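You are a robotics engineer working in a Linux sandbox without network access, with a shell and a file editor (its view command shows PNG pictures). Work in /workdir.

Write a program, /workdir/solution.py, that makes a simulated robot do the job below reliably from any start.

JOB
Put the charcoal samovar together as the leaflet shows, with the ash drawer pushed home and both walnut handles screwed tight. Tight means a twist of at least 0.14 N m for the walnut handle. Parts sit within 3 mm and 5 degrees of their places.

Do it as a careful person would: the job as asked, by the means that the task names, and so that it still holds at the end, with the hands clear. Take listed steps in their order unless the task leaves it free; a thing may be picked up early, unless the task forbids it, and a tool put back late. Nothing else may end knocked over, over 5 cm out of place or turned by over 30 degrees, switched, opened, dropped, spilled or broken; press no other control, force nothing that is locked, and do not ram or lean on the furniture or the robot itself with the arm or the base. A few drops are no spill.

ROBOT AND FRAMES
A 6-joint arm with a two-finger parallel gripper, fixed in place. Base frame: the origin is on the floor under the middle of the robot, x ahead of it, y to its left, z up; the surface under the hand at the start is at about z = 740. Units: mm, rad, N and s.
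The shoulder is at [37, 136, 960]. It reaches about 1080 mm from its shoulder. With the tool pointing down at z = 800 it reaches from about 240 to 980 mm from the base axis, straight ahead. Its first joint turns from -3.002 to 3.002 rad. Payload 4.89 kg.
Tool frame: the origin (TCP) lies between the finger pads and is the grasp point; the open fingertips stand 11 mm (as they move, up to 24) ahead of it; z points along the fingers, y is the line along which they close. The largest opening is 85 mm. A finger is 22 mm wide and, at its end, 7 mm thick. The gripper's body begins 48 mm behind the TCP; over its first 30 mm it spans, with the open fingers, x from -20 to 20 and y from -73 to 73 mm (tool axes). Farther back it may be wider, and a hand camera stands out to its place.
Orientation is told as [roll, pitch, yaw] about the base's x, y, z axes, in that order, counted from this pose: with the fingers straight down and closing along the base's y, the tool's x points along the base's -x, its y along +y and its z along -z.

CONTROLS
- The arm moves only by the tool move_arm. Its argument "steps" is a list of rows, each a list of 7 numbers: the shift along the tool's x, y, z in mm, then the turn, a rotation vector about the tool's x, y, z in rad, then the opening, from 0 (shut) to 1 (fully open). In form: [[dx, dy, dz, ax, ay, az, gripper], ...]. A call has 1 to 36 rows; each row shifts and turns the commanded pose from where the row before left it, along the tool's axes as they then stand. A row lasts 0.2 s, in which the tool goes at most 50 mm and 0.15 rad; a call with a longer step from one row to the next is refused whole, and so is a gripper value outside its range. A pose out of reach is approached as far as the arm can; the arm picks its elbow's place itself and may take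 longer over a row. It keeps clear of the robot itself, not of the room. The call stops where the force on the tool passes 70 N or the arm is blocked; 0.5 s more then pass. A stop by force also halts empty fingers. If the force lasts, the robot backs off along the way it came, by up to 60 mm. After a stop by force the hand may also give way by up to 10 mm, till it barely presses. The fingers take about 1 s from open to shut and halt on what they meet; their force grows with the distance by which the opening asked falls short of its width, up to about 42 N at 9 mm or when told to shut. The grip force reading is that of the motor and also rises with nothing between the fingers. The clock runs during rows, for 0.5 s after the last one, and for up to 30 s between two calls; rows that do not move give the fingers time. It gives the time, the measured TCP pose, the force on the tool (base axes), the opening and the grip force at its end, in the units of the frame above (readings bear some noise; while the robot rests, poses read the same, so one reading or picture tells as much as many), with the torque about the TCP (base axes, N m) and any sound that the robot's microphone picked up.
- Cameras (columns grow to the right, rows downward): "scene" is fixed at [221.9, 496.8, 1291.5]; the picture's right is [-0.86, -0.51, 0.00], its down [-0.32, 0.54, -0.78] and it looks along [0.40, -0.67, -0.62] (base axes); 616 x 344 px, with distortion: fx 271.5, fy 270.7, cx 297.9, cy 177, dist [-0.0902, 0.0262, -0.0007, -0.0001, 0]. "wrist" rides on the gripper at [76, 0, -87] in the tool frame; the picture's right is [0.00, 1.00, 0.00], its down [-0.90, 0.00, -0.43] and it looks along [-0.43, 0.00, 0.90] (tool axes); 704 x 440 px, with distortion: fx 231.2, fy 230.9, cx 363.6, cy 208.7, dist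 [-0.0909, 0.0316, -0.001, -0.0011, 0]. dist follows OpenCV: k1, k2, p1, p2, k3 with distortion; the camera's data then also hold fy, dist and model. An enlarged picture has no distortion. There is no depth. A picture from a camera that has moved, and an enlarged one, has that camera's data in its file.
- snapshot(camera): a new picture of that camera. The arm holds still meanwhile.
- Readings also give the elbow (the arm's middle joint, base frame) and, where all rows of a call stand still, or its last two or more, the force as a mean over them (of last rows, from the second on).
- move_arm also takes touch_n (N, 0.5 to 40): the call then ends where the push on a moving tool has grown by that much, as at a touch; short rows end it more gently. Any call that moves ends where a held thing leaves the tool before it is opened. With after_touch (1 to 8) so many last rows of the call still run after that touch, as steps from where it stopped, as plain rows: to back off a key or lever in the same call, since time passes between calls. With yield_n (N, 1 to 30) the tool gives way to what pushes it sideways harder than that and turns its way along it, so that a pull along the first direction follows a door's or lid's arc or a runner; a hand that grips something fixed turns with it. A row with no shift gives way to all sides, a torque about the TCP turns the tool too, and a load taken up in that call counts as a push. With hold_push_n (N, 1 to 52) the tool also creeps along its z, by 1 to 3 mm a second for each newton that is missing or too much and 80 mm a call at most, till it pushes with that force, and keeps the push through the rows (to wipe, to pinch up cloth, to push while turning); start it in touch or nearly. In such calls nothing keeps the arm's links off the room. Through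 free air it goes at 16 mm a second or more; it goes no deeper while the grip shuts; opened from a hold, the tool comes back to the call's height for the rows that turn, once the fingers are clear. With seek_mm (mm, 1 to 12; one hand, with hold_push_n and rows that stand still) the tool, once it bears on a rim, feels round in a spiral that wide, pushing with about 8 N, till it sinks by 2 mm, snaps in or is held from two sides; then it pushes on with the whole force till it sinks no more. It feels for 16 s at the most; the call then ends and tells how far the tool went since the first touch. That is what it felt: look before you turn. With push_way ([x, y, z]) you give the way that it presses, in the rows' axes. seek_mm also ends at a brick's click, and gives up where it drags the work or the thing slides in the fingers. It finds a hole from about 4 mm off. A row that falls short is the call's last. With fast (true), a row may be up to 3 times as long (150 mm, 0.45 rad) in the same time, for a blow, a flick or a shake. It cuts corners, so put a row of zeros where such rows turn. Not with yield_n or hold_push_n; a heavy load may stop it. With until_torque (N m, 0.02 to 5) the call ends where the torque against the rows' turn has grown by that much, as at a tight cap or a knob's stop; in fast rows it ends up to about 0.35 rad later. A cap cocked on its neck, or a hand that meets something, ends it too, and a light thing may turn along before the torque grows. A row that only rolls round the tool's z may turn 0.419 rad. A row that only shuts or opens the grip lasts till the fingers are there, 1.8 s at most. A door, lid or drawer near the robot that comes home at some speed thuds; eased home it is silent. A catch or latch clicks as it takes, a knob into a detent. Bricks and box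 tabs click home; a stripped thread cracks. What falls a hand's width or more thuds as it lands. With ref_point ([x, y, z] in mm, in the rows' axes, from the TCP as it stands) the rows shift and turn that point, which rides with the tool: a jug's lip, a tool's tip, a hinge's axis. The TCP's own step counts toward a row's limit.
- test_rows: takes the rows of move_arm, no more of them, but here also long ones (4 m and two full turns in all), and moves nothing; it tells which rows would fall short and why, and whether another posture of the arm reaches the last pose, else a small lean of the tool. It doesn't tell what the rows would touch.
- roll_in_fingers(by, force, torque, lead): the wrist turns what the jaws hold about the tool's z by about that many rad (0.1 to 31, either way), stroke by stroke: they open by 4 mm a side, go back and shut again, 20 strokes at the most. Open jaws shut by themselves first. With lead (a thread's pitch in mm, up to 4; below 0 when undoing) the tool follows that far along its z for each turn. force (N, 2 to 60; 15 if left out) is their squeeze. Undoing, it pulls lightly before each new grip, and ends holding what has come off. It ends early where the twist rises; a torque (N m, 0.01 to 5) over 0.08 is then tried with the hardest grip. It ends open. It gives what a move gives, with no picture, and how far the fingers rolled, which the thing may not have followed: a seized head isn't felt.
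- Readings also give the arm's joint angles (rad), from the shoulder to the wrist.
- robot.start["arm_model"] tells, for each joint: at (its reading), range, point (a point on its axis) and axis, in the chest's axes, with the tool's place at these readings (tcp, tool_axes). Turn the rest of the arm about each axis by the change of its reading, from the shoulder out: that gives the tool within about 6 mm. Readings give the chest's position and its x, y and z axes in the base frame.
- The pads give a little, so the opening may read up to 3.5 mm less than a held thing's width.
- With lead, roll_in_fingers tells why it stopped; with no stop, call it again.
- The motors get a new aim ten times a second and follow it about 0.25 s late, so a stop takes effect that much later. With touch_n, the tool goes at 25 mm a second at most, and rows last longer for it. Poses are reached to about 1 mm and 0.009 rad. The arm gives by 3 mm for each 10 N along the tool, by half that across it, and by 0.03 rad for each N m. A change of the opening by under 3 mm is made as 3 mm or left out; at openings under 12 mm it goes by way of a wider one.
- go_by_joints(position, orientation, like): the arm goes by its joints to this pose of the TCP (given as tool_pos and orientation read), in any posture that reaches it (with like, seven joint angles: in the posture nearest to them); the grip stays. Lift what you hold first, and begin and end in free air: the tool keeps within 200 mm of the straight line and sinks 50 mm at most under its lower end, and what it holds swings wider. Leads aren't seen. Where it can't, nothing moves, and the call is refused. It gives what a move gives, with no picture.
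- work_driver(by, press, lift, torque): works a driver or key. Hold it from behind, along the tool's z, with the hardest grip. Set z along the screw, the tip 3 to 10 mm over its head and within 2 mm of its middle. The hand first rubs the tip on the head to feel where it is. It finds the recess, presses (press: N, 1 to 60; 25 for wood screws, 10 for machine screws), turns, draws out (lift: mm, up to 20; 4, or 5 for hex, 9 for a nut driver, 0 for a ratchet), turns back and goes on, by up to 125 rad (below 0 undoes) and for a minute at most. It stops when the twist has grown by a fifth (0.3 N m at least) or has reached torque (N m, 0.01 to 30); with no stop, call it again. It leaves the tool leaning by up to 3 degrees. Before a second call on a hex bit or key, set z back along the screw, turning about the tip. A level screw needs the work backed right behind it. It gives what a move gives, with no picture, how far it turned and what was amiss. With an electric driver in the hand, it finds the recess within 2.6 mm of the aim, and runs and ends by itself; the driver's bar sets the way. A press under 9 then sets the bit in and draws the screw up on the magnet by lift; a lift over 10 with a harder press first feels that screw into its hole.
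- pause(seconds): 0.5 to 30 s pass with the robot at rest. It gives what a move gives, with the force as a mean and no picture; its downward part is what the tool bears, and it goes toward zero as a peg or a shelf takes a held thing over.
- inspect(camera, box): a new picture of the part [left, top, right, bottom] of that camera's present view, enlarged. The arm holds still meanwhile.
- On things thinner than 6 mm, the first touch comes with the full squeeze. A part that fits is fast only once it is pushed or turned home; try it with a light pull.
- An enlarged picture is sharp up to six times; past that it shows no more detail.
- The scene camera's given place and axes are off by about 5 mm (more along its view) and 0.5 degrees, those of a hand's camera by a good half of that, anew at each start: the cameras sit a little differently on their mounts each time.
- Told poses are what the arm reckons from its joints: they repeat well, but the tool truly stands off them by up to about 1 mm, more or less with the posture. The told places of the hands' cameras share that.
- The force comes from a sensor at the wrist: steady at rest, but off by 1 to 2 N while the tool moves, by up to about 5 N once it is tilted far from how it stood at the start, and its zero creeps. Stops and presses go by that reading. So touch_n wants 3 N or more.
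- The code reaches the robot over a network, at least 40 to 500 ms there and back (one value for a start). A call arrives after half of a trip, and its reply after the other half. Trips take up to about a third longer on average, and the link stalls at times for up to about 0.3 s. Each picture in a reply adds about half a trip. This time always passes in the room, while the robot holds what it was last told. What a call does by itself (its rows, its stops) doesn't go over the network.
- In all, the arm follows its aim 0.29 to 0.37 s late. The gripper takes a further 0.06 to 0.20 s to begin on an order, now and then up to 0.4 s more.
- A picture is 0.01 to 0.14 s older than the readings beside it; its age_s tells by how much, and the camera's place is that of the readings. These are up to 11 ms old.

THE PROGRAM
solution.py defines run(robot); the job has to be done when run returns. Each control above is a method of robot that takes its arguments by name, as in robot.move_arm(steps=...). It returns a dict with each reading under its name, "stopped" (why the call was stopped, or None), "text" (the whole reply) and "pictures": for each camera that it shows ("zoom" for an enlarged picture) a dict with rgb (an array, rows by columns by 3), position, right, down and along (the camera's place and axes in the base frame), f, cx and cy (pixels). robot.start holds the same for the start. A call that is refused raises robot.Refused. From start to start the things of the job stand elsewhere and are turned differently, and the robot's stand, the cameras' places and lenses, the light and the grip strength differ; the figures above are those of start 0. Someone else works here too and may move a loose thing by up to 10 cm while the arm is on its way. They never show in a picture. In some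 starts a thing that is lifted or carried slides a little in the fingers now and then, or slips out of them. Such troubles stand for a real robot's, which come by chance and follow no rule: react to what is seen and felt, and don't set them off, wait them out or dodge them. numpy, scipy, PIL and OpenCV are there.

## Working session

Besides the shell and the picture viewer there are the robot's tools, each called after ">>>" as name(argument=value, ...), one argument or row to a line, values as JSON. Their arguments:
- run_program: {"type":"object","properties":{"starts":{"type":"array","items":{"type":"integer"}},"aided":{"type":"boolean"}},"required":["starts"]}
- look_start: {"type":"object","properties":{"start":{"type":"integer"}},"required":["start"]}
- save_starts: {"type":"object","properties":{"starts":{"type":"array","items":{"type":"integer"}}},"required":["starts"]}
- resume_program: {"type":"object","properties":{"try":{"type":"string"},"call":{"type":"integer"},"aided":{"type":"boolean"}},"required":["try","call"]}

Start 0 reads:
clock: 0.0
tool_pos: [485.4, 206.6, 1123.5]
orientation: [0.0, -0.002, 0.002]
contact_force: [0.0, 0.0, 0.0]
wrist_torque: [0.0, 0.0, 0.0]
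finger_gap: 85.3
finger_force: 0.1
joint angles: [0.166, -0.091, 0.0, 1.707, 1.618, 1.571, 0.164]
elbow: [21.2, 0.9, 1382.9]
chest position: [0.2, 0.1, 960.1]
chest axes: [[1.0, 0.0, 0.0], [0.0, 1.0, 0.0], [0.0, 0.0, 1.0]]
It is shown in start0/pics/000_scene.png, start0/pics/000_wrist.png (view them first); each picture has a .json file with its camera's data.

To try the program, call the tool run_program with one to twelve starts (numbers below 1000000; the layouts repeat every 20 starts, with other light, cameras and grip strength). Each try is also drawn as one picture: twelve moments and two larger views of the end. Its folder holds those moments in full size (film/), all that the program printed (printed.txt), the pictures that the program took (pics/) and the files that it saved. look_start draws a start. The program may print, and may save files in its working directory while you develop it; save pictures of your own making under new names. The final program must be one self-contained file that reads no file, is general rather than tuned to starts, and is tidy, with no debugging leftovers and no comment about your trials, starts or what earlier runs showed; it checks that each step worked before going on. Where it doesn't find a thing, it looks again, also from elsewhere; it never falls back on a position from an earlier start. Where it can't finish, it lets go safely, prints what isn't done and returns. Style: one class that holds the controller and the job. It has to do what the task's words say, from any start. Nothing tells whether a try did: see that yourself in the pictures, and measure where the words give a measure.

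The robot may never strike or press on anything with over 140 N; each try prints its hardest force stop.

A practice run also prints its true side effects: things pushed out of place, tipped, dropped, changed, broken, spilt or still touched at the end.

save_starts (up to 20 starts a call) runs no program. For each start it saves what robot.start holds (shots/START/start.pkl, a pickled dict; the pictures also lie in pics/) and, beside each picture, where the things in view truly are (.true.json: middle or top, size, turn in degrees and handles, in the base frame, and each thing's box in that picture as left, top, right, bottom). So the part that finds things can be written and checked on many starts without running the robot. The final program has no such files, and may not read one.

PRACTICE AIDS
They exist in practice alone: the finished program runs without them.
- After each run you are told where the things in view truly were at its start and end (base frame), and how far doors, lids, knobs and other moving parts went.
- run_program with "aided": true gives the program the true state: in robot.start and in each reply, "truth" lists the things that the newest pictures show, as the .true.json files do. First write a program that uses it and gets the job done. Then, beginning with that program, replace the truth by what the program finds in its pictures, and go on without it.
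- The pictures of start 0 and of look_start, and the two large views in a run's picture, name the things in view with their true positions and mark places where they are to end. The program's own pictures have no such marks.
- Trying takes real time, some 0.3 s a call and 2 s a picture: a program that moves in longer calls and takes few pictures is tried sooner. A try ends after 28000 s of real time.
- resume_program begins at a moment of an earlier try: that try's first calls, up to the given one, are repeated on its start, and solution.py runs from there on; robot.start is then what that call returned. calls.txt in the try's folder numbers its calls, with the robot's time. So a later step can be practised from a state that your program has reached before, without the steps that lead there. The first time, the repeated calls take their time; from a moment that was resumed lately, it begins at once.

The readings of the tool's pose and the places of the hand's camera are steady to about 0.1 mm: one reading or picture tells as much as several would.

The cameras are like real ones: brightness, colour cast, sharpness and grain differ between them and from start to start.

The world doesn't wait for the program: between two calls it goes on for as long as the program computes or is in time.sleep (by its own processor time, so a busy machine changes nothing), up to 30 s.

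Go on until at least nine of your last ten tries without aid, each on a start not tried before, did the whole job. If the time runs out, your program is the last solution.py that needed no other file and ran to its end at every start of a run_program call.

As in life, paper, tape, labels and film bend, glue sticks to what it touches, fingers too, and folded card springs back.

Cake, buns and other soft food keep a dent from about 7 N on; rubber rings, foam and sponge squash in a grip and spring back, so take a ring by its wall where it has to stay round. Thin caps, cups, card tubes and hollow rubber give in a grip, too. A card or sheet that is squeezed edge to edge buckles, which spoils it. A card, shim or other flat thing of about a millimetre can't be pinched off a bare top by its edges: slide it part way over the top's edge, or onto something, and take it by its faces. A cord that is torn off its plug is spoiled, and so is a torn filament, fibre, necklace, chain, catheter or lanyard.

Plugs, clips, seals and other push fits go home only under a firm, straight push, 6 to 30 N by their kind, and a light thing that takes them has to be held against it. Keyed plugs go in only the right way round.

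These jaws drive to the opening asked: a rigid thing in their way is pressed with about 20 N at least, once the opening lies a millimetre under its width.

```bash
cd /workdir; ls -laR . | head -50; cat start0/pics/*.json; nproc; python3 --version
```

```text
.:
total 16
drwxr-xr-x  4 agent agent 4096 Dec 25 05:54 .
drwxr-xr-x 22 root  root  4096 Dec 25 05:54 ..
drwxr-xr-x  2 agent agent 4096 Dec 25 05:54 pics
drwxr-xr-x  3 agent agent 4096 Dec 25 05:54 start0

./pics:
total 8
drwxr-xr-x 2 agent agent 4096 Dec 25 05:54 .
drwxr-xr-x 4 agent agent 4096 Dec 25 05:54 ..

./start0:
total 12
drwxr-xr-x 3 agent agent 4096 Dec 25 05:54 .
drwxr-xr-x 4 agent agent 4096 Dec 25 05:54 ..
drwxr-xr-x 2 agent agent 4096 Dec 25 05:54 pics

./start0/pics:
total 792
drwxr-xr-x 2 agent agent   4096 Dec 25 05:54 .
drwxr-xr-x 3 agent agent   4096 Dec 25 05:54 ..
-rw-r--r-- 1 agent agent    277 Jan  1  1970 000_scene.json
-rw-r--r-- 1 agent agent 360191 Jan  1  1970 000_scene.png
-rw-r--r-- 1 agent agent    267 Jan  1  1970 000_wrist.json
-rw-r--r-- 1 agent agent 431349 Jan  1  1970 000_wrist.png
{"position": [221.9, 496.8, 1291.5], "right": [-0.8604, -0.5096, 0.0], "down": [-0.3185, 0.5377, -0.7807], "along": [0.3978, -0.6717, -0.6249], "f": 271.5, "cx": 297.9, "cy": 177.0, "fy": 270.7, "dist": [-0.0902, 0.0262, -0.0007, -0.0001, 0], "model": "radial", "age_s": 0.065}{"position": [408.6, 207.3, 1209.7], "right": [-0.0001, 1.0, -0.0], "down": [0.9016, 0.0001, 0.4326], "along": [0.4326, 0.0, -0.9016], "f": 231.2, "cx": 363.6, "cy": 208.7, "fy": 230.9, "dist": [-0.0909, 0.0316, -0.001, -0.0011, 0], "model": "radial", "age_s": 0.042}2
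Python 3.13.15
```

View /workdir/start0/pics/000_scene.png

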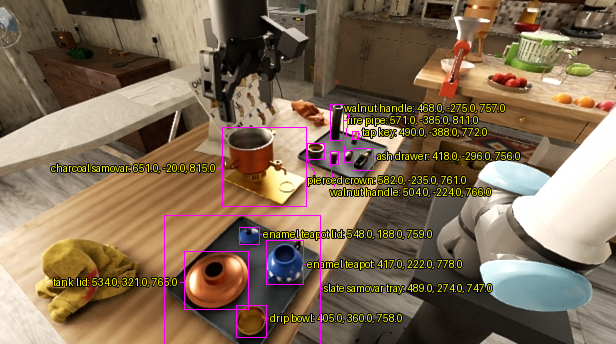

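View /workdir/start0/pics/000_wrist.png

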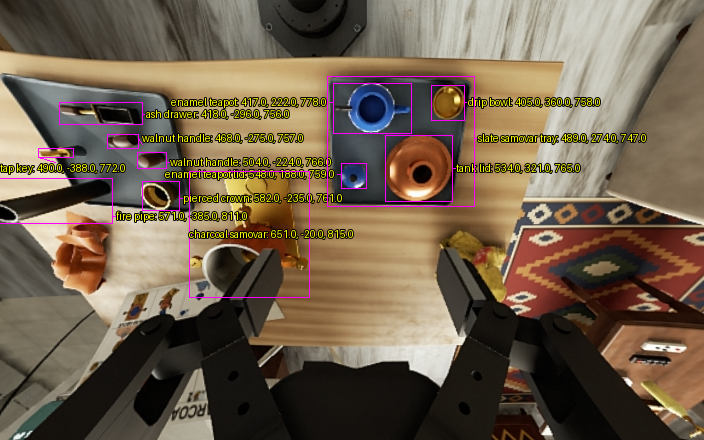

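>>> save_starts(
  starts=[0,1,2,3,4,5,6,7,8,9,10,11,12,13,14,15,16,17,18,19],
)

```text
shots/0: start.pkl, pics/000_scene.true.json, pics/000_wrist.true.json
shots/1: start.pkl, pics/000_scene.true.json, pics/000_wrist.true.json
shots/2: start.pkl, pics/000_scene.true.json, pics/000_wrist.true.json
shots/3: start.pkl, pics/000_scene.true.json, pics/000_wrist.true.json
shots/4: start.pkl, pics/000_scene.true.json, pics/000_wrist.true.json
shots/5: start.pkl, pics/000_scene.true.json, pics/000_wrist.true.json
shots/6: start.pkl, pics/000_scene.true.json, pics/000_wrist.true.json
shots/7: start.pkl, pics/000_scene.true.json, pics/000_wrist.true.json
shots/8: start.pkl, pics/000_scene.true.json, pics/000_wrist.true.json
shots/9: start.pkl, pics/000_scene.true.json, pics/000_wrist.true.json
shots/10: start.pkl, pics/000_scene.true.json, pics/000_wrist.true.json
shots/11: start.pkl, pics/000_scene.true.json, pics/000_wrist.true.json
shots/12: start.pkl, pics/000_scene.true.json, pics/000_wrist.true.json
shots/13: start.pkl, pics/000_scene.true.json, pics/000_wrist.true.json
shots/14: start.pkl, pics/000_scene.true.json, pics/000_wrist.true.json
shots/15: start.pkl, pics/000_scene.true.json, pics/000_wrist.true.json
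shots/16: start.pkl, pics/000_scene.true.json, pics/000_wrist.true.json
shots/17: start.pkl, pics/000_scene.true.json, pics/000_wrist.true.json
shots/18: start.pkl, pics/000_scene.true.json, pics/000_wrist.true.json
shots/19: start.pkl, pics/000_scene.true.json, pics/000_wrist.true.json
```

>>> look_start(
  start=1,
)

```text
clock: 0.0
tool_pos: [477.3, 196.1, 1067.8]
orientation: [0.0, 0.0, 0.0]
contact_force: [0.0, 0.0, 0.0]
wrist_torque: [0.0, 0.0, 0.0]
finger_gap: 85.2
finger_force: 0.0
joint angles: [0.145, -0.105, 0.0, 1.862, 1.758, 1.571, 0.143]
elbow: [15.1, 1.0, 1383.0]
chest position: [-0.0, 0.0, 960.0]
chest axes: [[1.0, 0.0, 0.0], [0.0, 1.0, 0.0], [0.0, 0.0, 1.0]]
pictures: runs/002_start1/pics/000_scene.png, runs/002_start1/pics/000_wrist.png
```

```bash
cd /workdir; cat shots/0/pics/000_scene.true.json; echo; cat shots/0/pics/000_wrist.true.json; echo; python3 -c "
import pickle
d=pickle.load(open('shots/0/start.pkl','rb'))
for k,v in d.items():
    if k!='pictures': print(k, ':', v)
for k,v in d['pictures'].items():
    print(k,{a:(b if a!='rgb' else b.shape) for a,b in v.items()})
"; pip list 2>/dev/null
```

```text
{"time_s": 0.0, "things": [{"name": "ash drawer", "centre": [418.0, -296.0, 756.0], "size": [124.0, 33.0, 24.0], "yaw": -95.0, "tilt": 0, "foot_top_z": [744.0, 768.0], "box": [353, 148, 373, 170]}, {"name": "drip bowl", "centre": [405.0, 360.0, 758.0], "size": [56.0, 53.0, 28.0], "yaw": -91.0, "tilt": 0, "foot_top_z": [744.0, 772.0], "box": [236, 305, 266, 337]}, {"name": "fire pipe", "centre": [571.0, -385.0, 811.0], "size": [36.0, 36.0, 135.0], "yaw": -95.0, "tilt": 0, "foot_top_z": [744.0, 879.0], "box": [330, 104, 343, 140]}, {"name": "tank lid", "centre": [534.0, 321.0, 765.0], "size": [138.0, 135.0, 42.0], "yaw": -91.0, "tilt": 0,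 "foot_top_z": [744.0, 786.0], "box": [184, 251, 248, 309]}, {"name": "pierced crown", "centre": [582.0, -235.0, 761.0], "size": [61.0, 61.0, 34.0], "yaw": -95.0, "tilt": 0, "foot_top_z": [744.0, 778.0], "box": [307, 143, 324, 159]}, {"name": "enamel teapot", "centre": [417.0, 222.0, 778.0], "size": [131.0, 82.0, 68.0], "yaw": -91.0, "tilt": 0, "foot_top_z": [744.0, 812.0], "box": [266, 240, 303, 284]}, {"name": "enamel teapot lid", "centre": [548.0, 188.0, 759.0], "size": [52.0, 52.0, 30.0], "yaw": -91.0, "tilt": 0, "foot_top_z": [744.0, 774.0], "box": [239, 227, 259, 244]}, {"name": "tap key", "centre": [490.0, -388.0, 772.0], "size": [32.0, 18.0, 55.0], "yaw": -95.0, "tilt": 0, "foot_top_z": [744.0, 799.0], "box": [352, 131, 358, 139]}, {"name": "walnut handle", "centre": [504.0, -224.0, 766.0], "size": [27.0, 27.0, 44.0], "yaw": 85.0, "tilt": 0, "foot_top_z": [744.0, 788.0], "box": [330, 151, 338, 164]}, {"name": "walnut handle", "centre": [468.0, -275.0, 757.0], "size": [27.0, 27.0, 44.0], "yaw": -83.0, "tilt": 90, "foot_top_z": [744.0, 771.0], "box": [344, 150, 353, 162]}, {"name": "slate samovar tray", "centre": [489.0, 274.0, 747.0], "size": [260.0, 250.0, 14.0], "yaw": -91.0, "tilt": 0, "foot_top_z": [740.0, 754.0], "box": [164, 215, 320, 356]}, {"name": "charcoal samovar", "centre": [651.0, -20.0, 815.0], "size": [240.0, 225.0, 150.0], "yaw": -90.0, "tilt": 0, "foot_top_z": [740.0, 890.0], "box": [222, 127, 306, 206]}]}
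{"time_s": 0.0, "things": [{"name": "ash drawer", "centre": [418.0, -296.0, 756.0], "size": [124.0, 33.0, 24.0], "yaw": -95.0, "tilt": 0, "foot_top_z": [744.0, 768.0], "box": [59, 102, 142, 124]}, {"name": "drip bowl", "centre": [405.0, 360.0, 758.0], "size": [56.0, 53.0, 28.0], "yaw": -91.0, "tilt": 0, "foot_top_z": [744.0, 772.0], "box": [431, 85, 464, 120]}, {"name": "fire pipe", "centre": [571.0, -385.0, 811.0], "size": [36.0, 36.0, 135.0], "yaw": -95.0, "tilt": 0, "foot_top_z": [744.0, 879.0], "box": [-17, 178, 112, 223]}, {"name": "tank lid", "centre": [534.0, 321.0, 765.0], "size": [138.0, 135.0, 42.0], "yaw": -91.0, "tilt": 0, "foot_top_z": [744.0, 786.0], "box": [385, 135, 452, 201]}, {"name": "pierced crown", "centre": [582.0, -235.0, 761.0], "size": [61.0, 61.0, 34.0], "yaw": -95.0, "tilt": 0, "foot_top_z": [744.0, 778.0], "box": [142, 181, 179, 210]}, {"name": "enamel teapot", "centre": [417.0, 222.0, 778.0], "size": [131.0, 82.0, 68.0], "yaw": -91.0, "tilt": 0, "foot_top_z": [744.0, 812.0], "box": [333, 83, 411, 133]}, {"name": "enamel teapot lid", "centre": [548.0, 188.0, 759.0], "size": [52.0, 52.0, 30.0], "yaw": -91.0, "tilt": 0, "foot_top_z": [744.0, 774.0], "box": [341, 163, 366, 188]}, {"name": "tap key", "centre": [490.0, -388.0, 772.0], "size": [32.0, 18.0, 55.0], "yaw": -95.0, "tilt": 0, "foot_top_z": [744.0, 799.0], "box": [38, 148, 73, 157]}, {"name": "walnut handle", "centre": [504.0, -224.0, 766.0], "size": [27.0, 27.0, 44.0], "yaw": 85.0, "tilt": 0, "foot_top_z": [744.0, 788.0], "box": [137, 152, 166, 168]}, {"name": "walnut handle", "centre": [468.0, -275.0, 757.0], "size": [27.0, 27.0, 44.0], "yaw": -83.0, "tilt": 90, "foot_top_z": [744.0, 771.0], "box": [107, 134, 138, 148]}, {"name": "slate samovar tray", "centre": [489.0, 274.0, 747.0], "size":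 [260.0, 250.0, 14.0], "yaw": -91.0, "tilt": 0, "foot_top_z": [740.0, 754.0], "box": [327, 76, 474, 206]}, {"name": "charcoal samovar", "centre": [651.0, -20.0, 815.0], "size": [240.0, 225.0, 150.0], "yaw": -90.0, "tilt": 0, "foot_top_z": [740.0, 890.0], "box": [189, 171, 309, 297]}]}
stopped : None
text : clock: 0.0
tool_pos: [485.4, 206.6, 1123.5]
orientation: [0.0, -0.002, 0.002]
contact_force: [0.0, 0.0, 0.0]
wrist_torque: [0.0, 0.0, 0.0]
finger_gap: 85.3
finger_force: 0.1
joint angles: [0.166, -0.091, 0.0, 1.707, 1.618, 1.571, 0.164]
elbow: [21.2, 0.9, 1382.9]
chest position: [0.2, 0.1, 960.1]
chest axes: [[1.0, 0.0, 0.0], [0.0, 1.0, 0.0], [0.0, 0.0, 1.0]]
clock : 0.0
tool_pos : [485.4, 206.6, 1123.5]
orientation : [0.0, -0.002, 0.002]
contact_force : [0.0, 0.0, 0.0]
wrist_torque : [0.0, 0.0, 0.0]
finger_gap : 85.3
finger_force : 0.1
joint angles : [0.166, -0.091, 0.0, 1.707, 1.618, 1.571, 0.164]
elbow : [21.2, 0.9, 1382.9]
chest position : [0.2, 0.1, 960.1]
chest axes : [[1.0, 0.0, 0.0], [0.0, 1.0, 0.0], [0.0, 0.0, 1.0]]
arm_model : {'at': [0.16528, -0.09058, 0.0, 1.70693, 1.61827, 1.57132, 0.16441], 'range': [[-2.96706, 2.96706], [-1.65806, 1.95477], [0.0, 0.0], [0.03491, 2.86234], [-1.15192, 4.76475], [-2.96706, 2.96706], [-3.05433, 3.05433]], 'point': [[60.0, 0.0, 0.0], [37.3, 136.1, 0.0], [37.3, 136.1, 0.0], [20.9, 0.6, 423.3], [407.2, 65.0, 405.4], [386.3, 190.3, 405.4], [485.1, 206.7, 305.6]], 'axis': [[0.0, 0.0, 1.0], [-0.1646, 0.9864, 0.0], [0.0, 0.0, 0.0], [-0.1646, 0.9864, 0.0], [0.1646, -0.9864, 0.0], [-0.9864, -0.1646, -0.0019], [0.0019, -0.0002, -1.0]], 'slides': [False, False, False, False, False, False, False], 'tcp': [485.4, 206.7, 163.6], 'tool_axes': [[-1.0, -0.001, -0.0019], [-0.001, 1.0, -0.0002], [0.0019, -0.0002, -1.0]]}
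scene {'position': array([ 221.9,  496.8, 1291.5]), 'right': array([-0.8604, -0.5096,  0.    ]), 'down': array([-0.3185,  0.5377, -0.7807]), 'along': array([ 0.3978, -0.6717, -0.6249]), 'f': 271.5, 'cx': 297.9, 'cy': 177.0, 'fy': 270.7, 'dist': array([-0.0902,  0.0262, -0.0007, -0.0001,  0.    ]), 'model': 'radial', 'age_s': 0.065, 'rgb': (344, 616, 3)}
wrist {'position': array([ 408.6,  207.3, 1209.7]), 'right': array([-1.e-04,  1.e+00, -0.e+00]), 'down': array([9.016e-01, 1.000e-04, 4.326e-01]), 'along': array([ 0.4326,  0.    , -0.9016]), 'f': 231.2, 'cx': 363.6, 'cy': 208.7, 'fy': 230.9, 'dist': array([-0.0909,  0.0316, -0.001 , -0.0011,  0.    ]), 'model': 'radial', 'age_s': 0.042, 'rgb': (440, 704, 3)}
```

View /workdir/runs/002_start1/pics/000_scene.png

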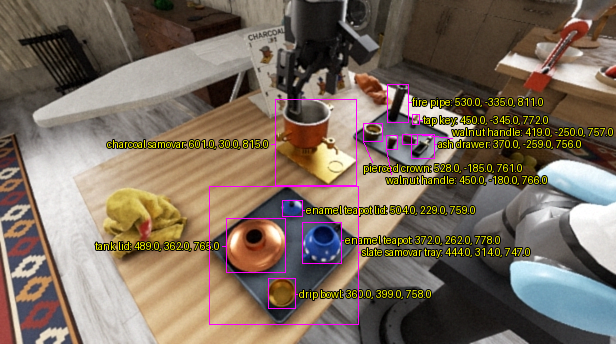

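View /workdir/runs/002_start1/pics/000_wrist.png

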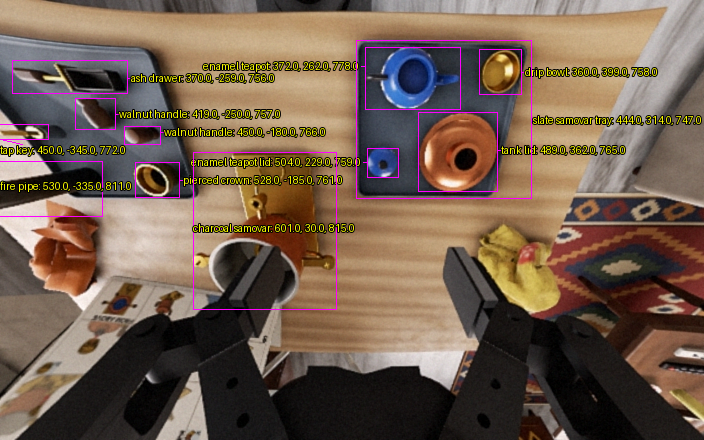

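```bash
cd /workdir; cat > tab.py <<'E'
import json,pickle,numpy as np
from PIL import Image
for s in range(20):
    d=pickle.load(open(f'shots/{s}/start.pkl','rb'))
    T={}
    for c in ['scene','wrist']:
        for t in json.load(open(f'shots/{s}/pics/000_{c}.true.json'))['things']:
            T[(t['name'],tuple(t['centre']))]=t
    print('--',s,d['tool_pos'],d['orientation'],d['pictures']['scene']['position'], d['chest position'], d['arm_model']['point'][0])
    for k,t in T.items(): print('   ',t['name'],t['centre'],t['size'],t['yaw'],t['tilt'],t['foot_top_z'])
for c in ['scene','wrist']:
  for h in range(2):
    ims=[pickle.load(open(f'shots/{s}/start.pkl','rb'))['pictures'][c]['rgb'] for s in range(h*10,h*10+10)]
    ims+= [ims[0]*0]*2
    Image.fromarray(np.vstack([np.hstack(ims[i*3:i*3+3]) for i in range(4)])).save(f'm_{c}{h}.png')
E
python3 tab.py > tab.txt; head -60 tab.txt; grep -E "^--|samovar|handle" tab.txt | tail -80
```

```text
-- 0 [485.4, 206.6, 1123.5] [0.0, -0.002, 0.002] [ 221.9  496.8 1291.5] [0.2, 0.1, 960.1] [60.0, 0.0, 0.0]
    ash drawer [418.0, -296.0, 756.0] [124.0, 33.0, 24.0] -95.0 0 [744.0, 768.0]
    drip bowl [405.0, 360.0, 758.0] [56.0, 53.0, 28.0] -91.0 0 [744.0, 772.0]
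    fire pipe [571.0, -385.0, 811.0] [36.0, 36.0, 135.0] -95.0 0 [744.0, 879.0]
    tank lid [534.0, 321.0, 765.0] [138.0, 135.0, 42.0] -91.0 0 [744.0, 786.0]
    pierced crown [582.0, -235.0, 761.0] [61.0, 61.0, 34.0] -95.0 0 [744.0, 778.0]
    enamel teapot [417.0, 222.0, 778.0] [131.0, 82.0, 68.0] -91.0 0 [744.0, 812.0]
    enamel teapot lid [548.0, 188.0, 759.0] [52.0, 52.0, 30.0] -91.0 0 [744.0, 774.0]
    tap key [490.0, -388.0, 772.0] [32.0, 18.0, 55.0] -95.0 0 [744.0, 799.0]
    walnut handle [504.0, -224.0, 766.0] [27.0, 27.0, 44.0] 85.0 0 [744.0, 788.0]
    walnut handle [468.0, -275.0, 757.0] [27.0, 27.0, 44.0] -83.0 90 [744.0, 771.0]
    slate samovar tray [489.0, 274.0, 747.0] [260.0, 250.0, 14.0] -91.0 0 [740.0, 754.0]
    charcoal samovar [651.0, -20.0, 815.0] [240.0, 225.0, 150.0] -90.0 0 [740.0, 890.0]
-- 1 [477.3, 196.1, 1067.8] [0.0, 0.0, 0.0] [ 221.7  498.3 1291.9] [-0.0, 0.0, 960.0] [60.0, 0.0, 0.0]
    ash drawer [370.0, -259.0, 756.0] [124.0, 33.0, 24.0] -90.0 0 [744.0, 768.0]
    drip bowl [360.0, 399.0, 758.0] [56.0, 53.0, 28.0] -90.0 0 [744.0, 772.0]
    fire pipe [530.0, -335.0, 811.0] [36.0, 36.0, 135.0] -90.0 0 [744.0, 879.0]
    tank lid [489.0, 362.0, 765.0] [138.0, 135.0, 42.0] -90.0 0 [744.0, 786.0]
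    pierced crown [528.0, -185.0, 761.0] [61.0, 61.0, 34.0] -90.0 0 [744.0, 778.0]
    enamel teapot [372.0, 262.0, 778.0] [131.0, 82.0, 68.0] -90.0 0 [744.0, 812.0]
    enamel teapot lid [504.0, 229.0, 759.0] [52.0, 52.0, 30.0] -90.0 0 [744.0, 774.0]
    tap key [450.0, -345.0, 772.0] [32.0, 18.0, 55.0] -90.0 0 [744.0, 799.0]
    walnut handle [450.0, -180.0, 766.0] [27.0, 27.0, 44.0] 90.0 0 [744.0, 788.0]
    walnut handle [419.0, -250.0, 757.0] [27.0, 27.0, 44.0] -168.0 90 [744.0, 771.0]
    slate samovar tray [444.0, 314.0, 747.0] [260.0, 250.0, 14.0] -90.0 0 [740.0, 754.0]
    charcoal samovar [601.0, 30.0, 815.0] [240.0, 225.0, 150.0] -90.0 0 [740.0, 890.0]
-- 2 [470.6, -220.5, 1074.9] [0.0, 0.002, 0.002] [  52.   647.6 1452.7] [0.2, 0.1, 959.9] [60.0, 0.0, 0.0]
    ash drawer [570.0, -359.0, 756.0] [124.0, 33.0, 24.0] -90.0 0 [744.0, 768.0]
    drip bowl [565.0, 305.0, 758.0] [56.0, 53.0, 28.0] -90.0 0 [744.0, 772.0]
    fire pipe [730.0, -435.0, 811.0] [36.0, 36.0, 135.0] -90.0 0 [744.0, 879.0]
    tank lid [694.0, 268.0, 765.0] [138.0, 135.0, 42.0] -90.0 0 [744.0, 786.0]
    pierced crown [728.0, -285.0, 761.0] [61.0, 61.0, 34.0] -90.0 0 [744.0, 778.0]
    enamel teapot [578.0, 168.0, 778.0] [131.0, 82.0, 68.0] -90.0 0 [744.0, 812.0]
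    enamel teapot lid [710.0, 135.0, 759.0] [52.0, 52.0, 30.0] -90.0 0 [744.0, 774.0]
    tap key [650.0, -445.0, 772.0] [32.0, 18.0, 55.0] -90.0 0 [744.0, 799.0]
    walnut handle [650.0, -280.0, 766.0] [27.0, 27.0, 44.0] 90.0 0 [744.0, 788.0]
    walnut handle [618.0, -385.0, 757.0] [27.0, 27.0, 44.0] 94.0 90 [744.0, 771.0]
    slate fittings tray [650.0, -360.0, 752.0] [260.0, 250.0, 24.0] -90.0 0 [740.0, 764.0]
-- 3 [581.6, -8.5, 1074.8] [0.0, 0.0, 0.002] [ 402.6 -648.7 1293.1] [0.1, 0.0, 960.0] [60.0, 0.0, 0.0]
    ash drawer [520.0, -409.0, 756.0] [124.0, 33.0, 24.0] -90.0 0 [744.0, 768.0]
    drip bowl [521.0, 270.0, 758.0] [56.0, 53.0, 28.0] -93.0 0 [744.0, 772.0]
    fire pipe [680.0, -485.0, 811.0] [36.0, 36.0, 135.0] -90.0 0 [744.0, 879.0]
    tank lid [648.0, 226.0, 765.0] [138.0, 135.0, 42.0] -93.0 0 [744.0, 786.0]
    pierced crown [684.0, -397.0, 761.0] [61.0, 61.0, 34.0] -178.0 0 [744.0, 778.0]
    enamel teapot [526.0, 132.0, 778.0] [131.0, 82.0, 68.0] -93.0 0 [744.0, 812.0]
    enamel teapot lid [656.0, 92.0, 759.0] [52.0, 52.0, 30.0] -93.0 0 [744.0, 774.0]
    tap key [600.0, -495.0, 772.0] [32.0, 18.0, 55.0] -90.0 0 [744.0, 799.0]
    walnut handle [600.0, -330.0, 766.0] [27.0, 27.0, 44.0] 90.0 0 [744.0, 788.0]
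    walnut handle [568.0, -385.0, 757.0] [27.0, 27.0, 44.0] -77.0 90 [744.0, 771.0]
    charcoal samovar [751.0, -120.0, 815.0] [240.0, 225.0, 150.0] -90.0 0 [740.0, 890.0]
    slate samovar tray [601.0, 181.0, 747.0] [260.0, 250.0, 14.0] -93.0 0 [740.0, 754.0]
-- 4 [384.5, -314.6, 1031.7] [0.0, 0.002, 0.002] [ 400.8  497.8 1451.8] [0.2, -0.0, 959.9] [60.0, 0.0, 0.0]
    ash drawer [570.0, -409.0, 756.0] [124.0, 33.0, 24.0] -90.0 0 [744.0, 768.0]
    drip bowl [564.0, 259.0, 758.0] [56.0, 53.0, 28.0] -87.0 0 [744.0, 772.0]
    fire pipe [730.0, -485.0, 811.0] [36.0, 36.0, 135.0] -90.0 0 [744.0, 879.0]
    tank lid [695.0, 229.0, 765.0] [138.0, 135.0, 42.0] -87.0 0 [744.0, 786.0]
    pierced crown [728.0, -335.0, 761.0] [61.0, 61.0, 34.0] -90.0 0 [744.0, 778.0]
    enamel teapot [585.0, 123.0, 778.0] [131.0, 82.0, 68.0] -87.0 0 [744.0, 812.0]
    enamel teapot lid [718.0, 97.0, 759.0] [52.0, 52.0, 30.0] -87.0 0 [744.0, 774.0]
    tap key [650.0, -495.0, 772.0] [32.0, 18.0, 55.0] -90.0 0 [744.0, 799.0]
    walnut handle [468.0, -275.0, 757.0] [27.0, 27.0, 44.0] -83.0 90 [744.0, 771.0]
    slate samovar tray [489.0, 274.0, 747.0] [260.0, 250.0, 14.0] -91.0 0 [740.0, 754.0]
    charcoal samovar [651.0, -20.0, 815.0] [240.0, 225.0, 150.0] -90.0 0 [740.0, 890.0]
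-- 1 [477.3, 196.1, 1067.8] [0.0, 0.0, 0.0] [ 221.7  498.3 1291.9] [-0.0, 0.0, 960.0] [60.0, 0.0, 0.0]
    walnut handle [450.0, -180.0, 766.0] [27.0, 27.0, 44.0] 90.0 0 [744.0, 788.0]
    walnut handle [419.0, -250.0, 757.0] [27.0, 27.0, 44.0] -168.0 90 [744.0, 771.0]
    slate samovar tray [444.0, 314.0, 747.0] [260.0, 250.0, 14.0] -90.0 0 [740.0, 754.0]
    charcoal samovar [601.0, 30.0, 815.0] [240.0, 225.0, 150.0] -90.0 0 [740.0, 890.0]
-- 2 [470.6, -220.5, 1074.9] [0.0, 0.002, 0.002] [  52.   647.6 1452.7] [0.2, 0.1, 959.9] [60.0, 0.0, 0.0]
    walnut handle [650.0, -280.0, 766.0] [27.0, 27.0, 44.0] 90.0 0 [744.0, 788.0]
    walnut handle [618.0, -385.0, 757.0] [27.0, 27.0, 44.0] 94.0 90 [744.0, 771.0]
-- 3 [581.6, -8.5, 1074.8] [0.0, 0.0, 0.002] [ 402.6 -648.7 1293.1] [0.1, 0.0, 960.0] [60.0, 0.0, 0.0]
    walnut handle [600.0, -330.0, 766.0] [27.0, 27.0, 44.0] 90.0 0 [744.0, 788.0]
    walnut handle [568.0, -385.0, 757.0] [27.0, 27.0, 44.0] -77.0 90 [744.0, 771.0]
    charcoal samovar [751.0, -120.0, 815.0] [240.0, 225.0, 150.0] -90.0 0 [740.0, 890.0]
    slate samovar tray [601.0, 181.0, 747.0] [260.0, 250.0, 14.0] -93.0 0 [740.0, 754.0]
-- 4 [384.5, -314.6, 1031.7] [0.0, 0.002, 0.002] [ 400.8  497.8 1451.8] [0.2, -0.0, 959.9] [60.0, 0.0, 0.0]
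    walnut handle [650.0, -330.0, 766.0] [27.0, 27.0, 44.0] 90.0 0 [744.0, 788.0]
    walnut handle [705.0, -434.0, 757.0] [27.0, 27.0, 44.0] 24.0 90 [744.0, 771.0]
-- 5 [577.2, 99.6, 1065.3] [0.0, 0.0, 0.0] [ 222.3  648.7 1452.7] [0.2, 0.1, 960.0] [60.0, 0.0, 0.0]
    walnut handle [500.0, -280.0, 766.0] [27.0, 27.0, 44.0] 90.0 0 [744.0, 788.0]
    walnut handle [491.0, -351.0, 757.0] [27.0, 27.0, 44.0] -69.0 90 [744.0, 771.0]
    charcoal samovar [651.0, -70.0, 815.0] [240.0, 225.0, 150.0] -90.0 0 [740.0, 890.0]
    slate samovar tray [492.0, 221.0, 747.0] [260.0, 250.0, 14.0] -83.0 0 [740.0, 754.0]
-- 6 [639.8, -87.8, 1070.7] [0.0, 0.0, 0.0] [ 220.4  647.7 1451.8] [-0.1, 0.0, 959.9] [60.0, 0.0, 0.0]
    walnut handle [489.0, -276.0, 766.0] [27.0, 27.0, 44.0] 88.0 0 [744.0, 788.0]
    walnut handle [490.0, -380.0, 757.0] [27.0, 27.0, 44.0] 98.0 90 [744.0, 771.0]
    charcoal samovar [651.0, -70.0, 815.0] [240.0, 225.0, 150.0] -90.0 0 [740.0, 890.0]
-- 7 [556.9, -65.1, 1103.7] [0.0, 0.0, 0.0] [  53.2  649.2 1453.7] [0.0, -0.1, 960.1] [60.0, 0.0, 0.0]
    walnut handle [550.0, -330.0, 766.0] [27.0, 27.0, 44.0] 90.0 0 [744.0, 788.0]
    walnut handle [536.0, -439.0, 757.0] [27.0, 27.0, 44.0] -89.0 90 [744.0, 771.0]
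    charcoal samovar [701.0, -120.0, 815.0] [240.0, 225.0, 150.0] -90.0 0 [740.0, 890.0]
    slate samovar tray [557.0, 165.0, 747.0] [260.0, 250.0, 14.0] -95.0 0 [740.0, 754.0]
-- 8 [557.2, -59.4, 1086.4] [0.0, 0.0, 0.0] [ 400.2  647.7 1451.8] [-0.1, 0.1, 960.0] [60.0, 0.0, 0.0]
    walnut handle [497.0, -329.0, 766.0] [27.0, 27.0, 44.0] 88.0 0 [744.0, 788.0]
    walnut handle [553.0, -406.0, 757.0] [27.0, 27.0, 44.0] 108.0 90 [744.0, 771.0]
    charcoal samovar [651.0, -120.0, 815.0] [240.0, 225.0, 150.0] -90.0 0 [740.0, 890.0]
    slate samovar tray [498.0, 162.0, 747.0] [260.0, 250.0, 14.0] -90.0 0 [740.0, 754.0]
-- 9 [493.7, -239.6, 1081.2] [-0.002, 0.002, 0.0] [ 399.8  647.2 1292.8] [-0.1, -0.0, 959.9] [60.0, 0.0, 0.0]
    walnut handle [510.0, -224.0, 766.0] [27.0, 27.0, 44.0] 89.0 0 [744.0, 788.0]
    walnut handle [470.0, -318.0, 757.0] [27.0, 27.0, 44.0] -1.0 90 [744.0, 771.0]
    charcoal samovar [651.0, -20.0, 815.0] [240.0, 225.0, 150.0] -90.0 0 [740.0, 890.0]
-- 10 [250.5, -394.6, 1081.4] [0.0, 0.0, 0.0] [ 401.2  493.7 1447.4] [0.0, 0.0, 960.0] [60.0, 0.0, 0.0]
    walnut handle [650.0, -280.0, 766.0] [27.0, 27.0, 44.0] 90.0 0 [744.0, 788.0]
    walnut handle [692.0, -381.0, 757.0] [27.0, 27.0, 44.0] 110.0 90 [744.0, 771.0]
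-- 11 [430.6, -314.2, 1090.9] [-0.002, 0.0, 0.0] [ 220.9  497.3 1292.4] [-0.0, 0.1, 959.9] [60.0, 0.0, 0.0]
    walnut handle [611.0, -229.0, 766.0] [27.0, 27.0, 44.0] 89.0 0 [744.0, 788.0]
    walnut handle [655.0, -302.0, 757.0] [27.0, 27.0, 44.0] -170.0 90 [744.0, 771.0]
-- 12 [381.8, -348.9, 1085.1] [0.0, 0.0, 0.002] [ 219.8  497.1 1292.4] [0.1, -0.2, 960.0] [60.0, 0.0, 0.0]
    walnut handle [492.0, -324.0, 766.0] [27.0, 27.0, 44.0] 89.0 0 [744.0, 788.0]
    walnut handle [490.0, -399.0, 766.0] [27.0, 27.0, 44.0] 89.0 0 [744.0, 788.0]
-- 13 [582.3, 14.8, 1050.7] [0.0, 0.0, 0.0] [  52.3  647.8 1292.9] [0.0, 0.1, 960.0] [60.0, 0.0, 0.0]
    walnut handle [489.0, -176.0, 766.0] [27.0, 27.0, 44.0] 86.0 0 [744.0, 788.0]
    walnut handle [482.0, -225.0, 757.0] [27.0, 27.0, 44.0] -38.0 90 [744.0, 771.0]
    charcoal samovar [650.0, 30.0, 815.0] [240.0, 225.0, 150.0] -90.0 0 [740.0, 890.0]
    slate samovar tray [524.0, 321.0, 747.0] [260.0, 250.0, 14.0] -79.0 0 [740.0, 754.0]
-- 14 [290.0, -384.4, 1042.8] [0.0, 0.0, 0.0] [ 221.2  497.8 1292. ] [-0.0, -0.1, 960.1] [60.0, 0.0, 0.0]
    walnut handle [477.0, -177.0, 766.0] [27.0, 27.0, 44.0] 91.0 0 [744.0, 788.0]
    walnut handle [514.0, -257.0, 757.0] [27.0, 27.0, 44.0] -123.0 90 [744.0, 771.0]
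-- 15 [445.9, -153.1, 1054.3] [-0.002, 0.0, 0.002] [  51.9  647.5 1453.3] [0.0, -0.0, 960.0] [60.0, 0.0, 0.0]
    walnut handle [450.0, -380.0, 766.0] [27.0, 27.0, 44.0] 90.0 0 [744.0, 788.0]
    walnut handle [430.0, -429.0, 757.0] [27.0, 27.0, 44.0] -142.0 90 [744.0, 771.0]
    charcoal samovar [601.0, -170.0, 815.0] [240.0, 225.0, 150.0] -90.0 0 [740.0, 890.0]
    slate samovar tray [468.0, 117.0, 747.0] [260.0, 250.0, 14.0] -80.0 0 [740.0, 754.0]
-- 16 [556.7, -82.0, 1110.1] [0.0, 0.0, 0.0] [ 222.1  498.6 1451.9] [-0.2, -0.1, 960.0] [60.0, 0.0, 0.0]
    walnut handle [500.0, -180.0, 766.0] [27.0, 27.0, 44.0] 90.0 0 [744.0, 788.0]
    walnut handle [487.0, -229.0, 757.0] [27.0, 27.0, 44.0] -70.0 90 [744.0, 771.0]
    charcoal samovar [650.0, 30.0, 815.0] [240.0, 225.0, 150.0] -90.0 0 [740.0, 890.0]
-- 17 [549.7, 204.4, 1020.7] [0.0, 0.0, 0.0] [ 222.9 -499.3 1293.1] [-0.2, -0.0, 959.9] [60.0, 0.0, 0.0]
    walnut handle [650.0, -330.0, 766.0] [27.0, 27.0, 44.0] 90.0 0 [744.0, 788.0]
    walnut handle [650.0, -405.0, 766.0] [27.0, 27.0, 44.0] 90.0 0 [744.0, 788.0]
    slate samovar tray [636.0, 168.0, 747.0] [260.0, 250.0, 14.0] -92.0 0 [740.0, 754.0]
-- 18 [261.8, -472.3, 1026.8] [0.002, 0.0, -0.002] [ 401.1  497.8 1451.9] [0.2, 0.0, 959.9] [60.0, 0.0, 0.0]
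    walnut handle [550.0, -280.0, 766.0] [27.0, 27.0, 44.0] 90.0 0 [744.0, 788.0]
    walnut handle [575.0, -365.0, 757.0] [27.0, 27.0, 44.0] 126.0 90 [744.0, 771.0]
-- 19 [551.5, 98.2, 1082.0] [0.0, 0.0, 0.0] [ 220.7 -497.6 1452.4] [0.1, -0.1, 960.0] [60.0, 0.0, 0.0]
    walnut handle [613.0, -229.0, 766.0] [27.0, 27.0, 44.0] 84.0 0 [744.0, 788.0]
    walnut handle [589.0, -325.0, 757.0] [27.0, 27.0, 44.0] -179.0 90 [744.0, 771.0]
    slate samovar tray [607.0, 263.0, 747.0] [260.0, 250.0, 14.0] -87.0 0 [740.0, 754.0]
    charcoal samovar [751.0, -20.0, 815.0] [240.0, 225.0, 150.0] -90.0 0 [740.0, 890.0]
```

View /workdir/m_scene0.png

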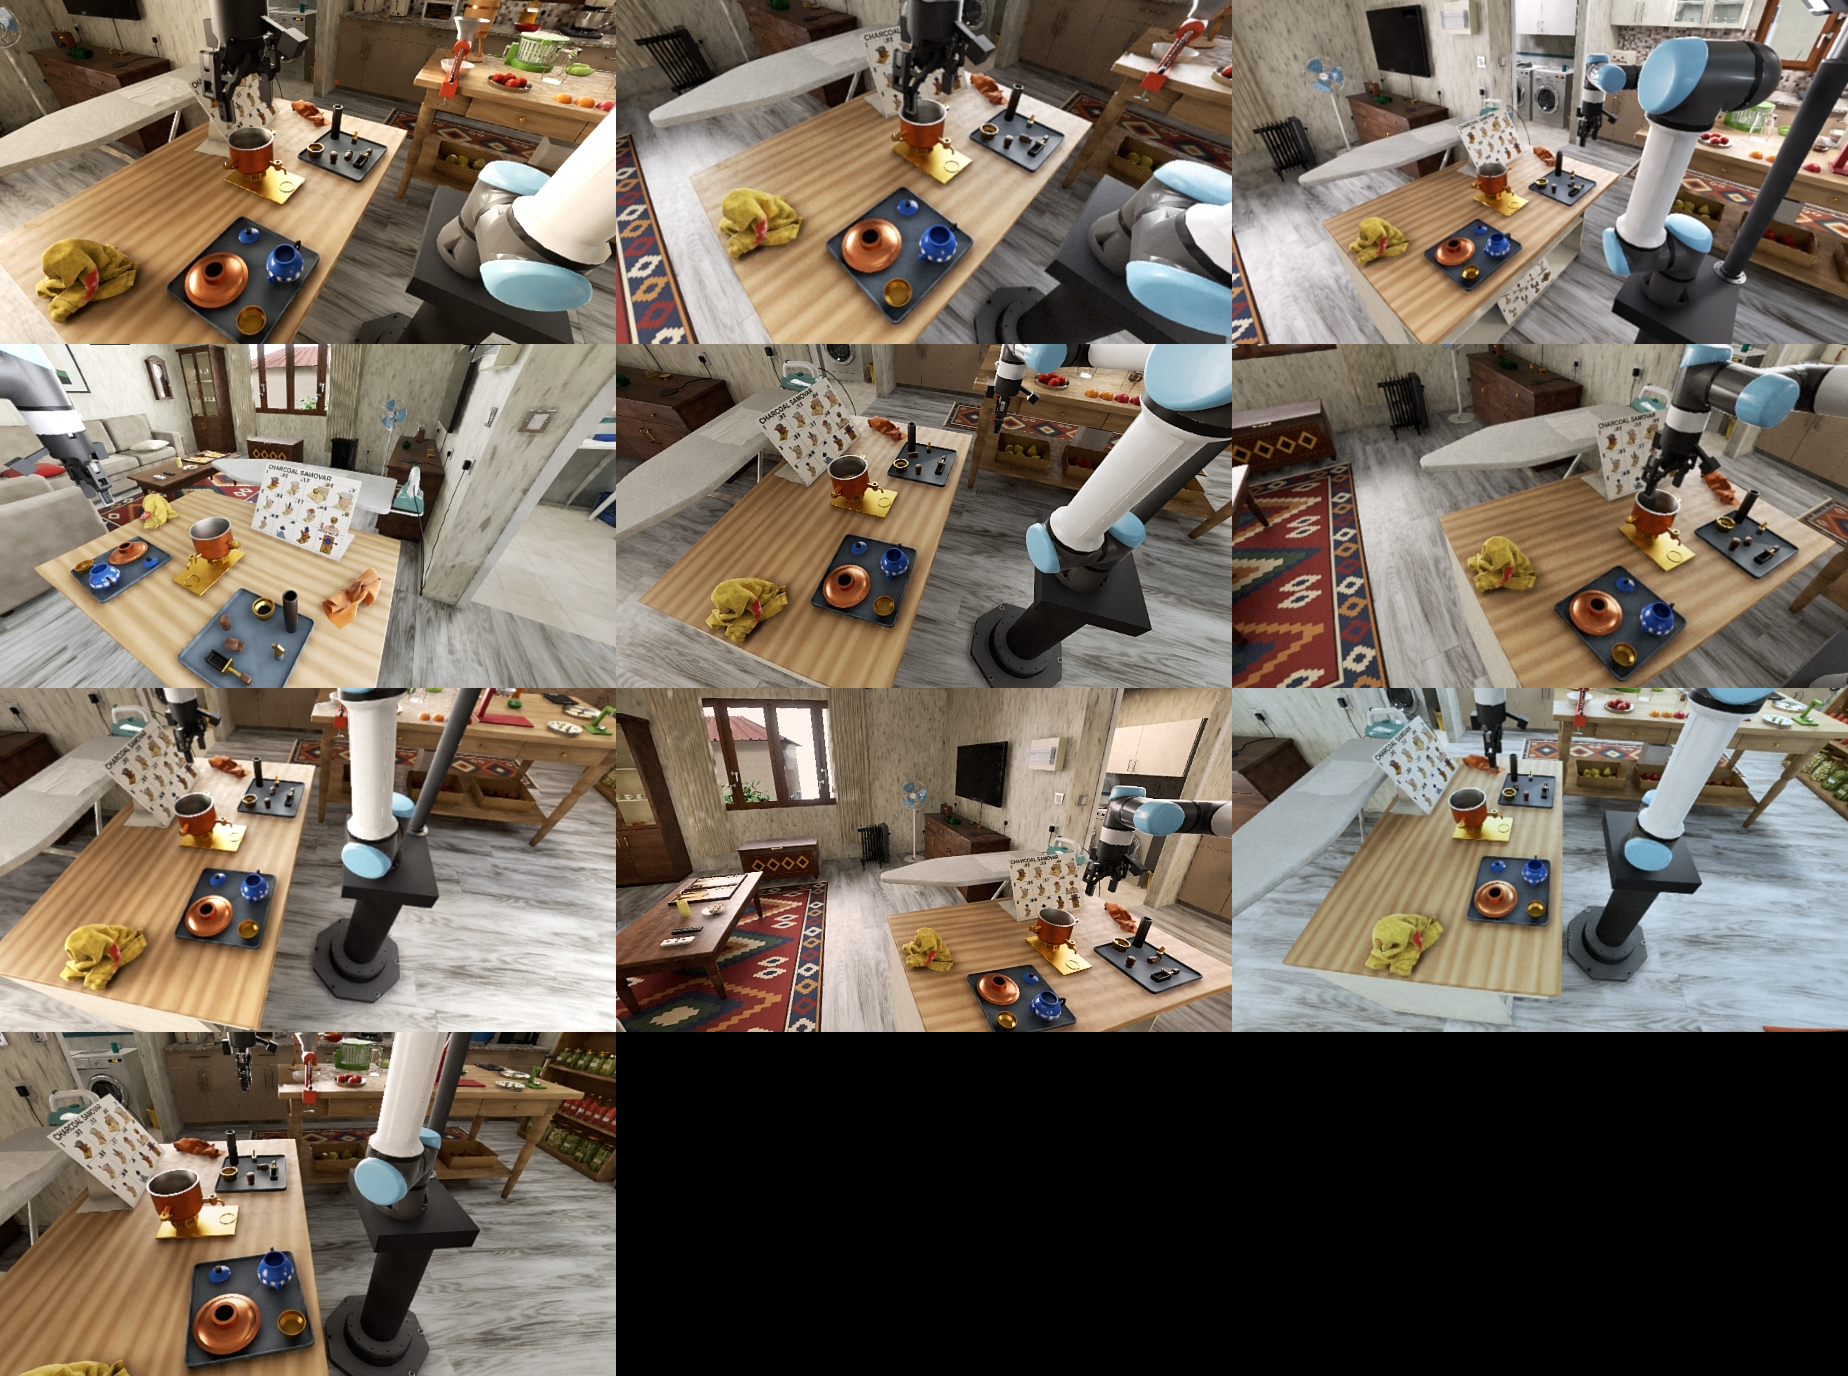

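```bash
cd /workdir; cat > lib.py <<'E'
import numpy as np, cv2, time, pickle
from scipy.spatial.transform import Rotation as Rot
from PIL import Image
R0=np.diag([-1.,1,-1])
def rpy2R(o): return Rot.from_euler('xyz',o).as_matrix()@R0
def R2rpy(R): return Rot.from_matrix(R@R0.T).as_euler('xyz')
def down(yaw=0,pitch=0,roll=0): return rpy2R([roll,pitch,yaw])
class Arm:
    def __init__(s,robot):
        s.r=robot; s.last=robot.start; s.g=1.0; s.sync(robot.start); s.n=0
        s.g=min(1,robot.start['finger_gap']/85)
    def sync(s,d):
        s.last=d
        if 'tool_pos' in d:
            s.p=np.array(d['tool_pos'],float); s.R=rpy2R(d['orientation'])
    def rows(s,p,R,g,step=40,astep=0.13,p0=None,Rs=None):
        p0=s.p if p0 is None else p0; Rs=s.R if Rs is None else Rs
        rv=Rot.from_matrix(Rs.T@R).as_rotvec()
        n=int(max(1,np.ceil(np.linalg.norm(p-p0)/step),np.ceil(np.linalg.norm(rv)/astep)))
        out=[];Rc=Rs
        for i in range(n):
            out.append([*(Rc.T@(p-p0)/n),*(rv/n),g]); Rc=Rc@Rot.from_rotvec(rv/n).as_matrix()
        return [[float(x) for x in r] for r in out]
    def go(s,p=None,R=None,g=None,step=40,astep=0.13,**k):
        p=s.p if p is None else np.array(p,float); R=s.R if R is None else R
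        if g is not None: s.g=g
        rows=s.rows(p,R,s.g,step,astep)
        for i in range(0,len(rows),36):
            d=s.r.move_arm(steps=rows[i:i+36],**k); s.sync(d)
            if d['stopped']: print('stopped',d['stopped']); break
        return d
    def keep(s,pic,name):
        pickle.dump(pic,open(name+'.pkl','wb')); Image.fromarray(pic['rgb']).save(name+'.png')
    def snap(s,name,cam='wrist'):
        d=s.r.snapshot(camera=cam); p=d['pictures'][cam]; s.keep(p,name); return p
    def zoom(s,name,box,cam='wrist'):
        d=s.r.inspect(camera=cam,box=[int(b) for b in box]); p=d['pictures']['zoom']; s.keep(p,name); return p
def project(pic,P):
    P=np.atleast_2d(np.array(P,float))-pic['position']
    x=P@pic['right']/(P@pic['along']); y=P@pic['down']/(P@pic['along'])
    if pic.get('dist') is not None:
        k1,k2,p1,p2,k3=pic['dist']; r2=x*x+y*y; f=1+k1*r2+k2*r2**2+k3*r2**3
        x,y=x*f+2*p1*x*y+p2*(r2+2*x*x), y*f+p1*(r2+2*y*y)+2*p2*x*y
    return np.stack([pic['f']*x+pic['cx'],pic.get('fy',pic['f'])*y+pic['cy']],-1)
E
cat > solution.py <<'E'
import sys; sys.path.insert(0,'/workdir')
from lib import *
def run(robot):
    a=Arm(robot)
    print(robot.start['truth'])
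    t=time.time()
    p=a.zoom('leaf_all',[245,110,370,215],'scene')
    print({k:(v if k!='rgb' else v.shape) for k,v in p.items()})
    d=a.go([600,-200,1050],down(0,-0.5))
    print(d['text']); print(d.keys()); print(d['pictures'].keys())
    a.snap('w1')
    print(time.time()-t)
E
```

```text
(no output)
```

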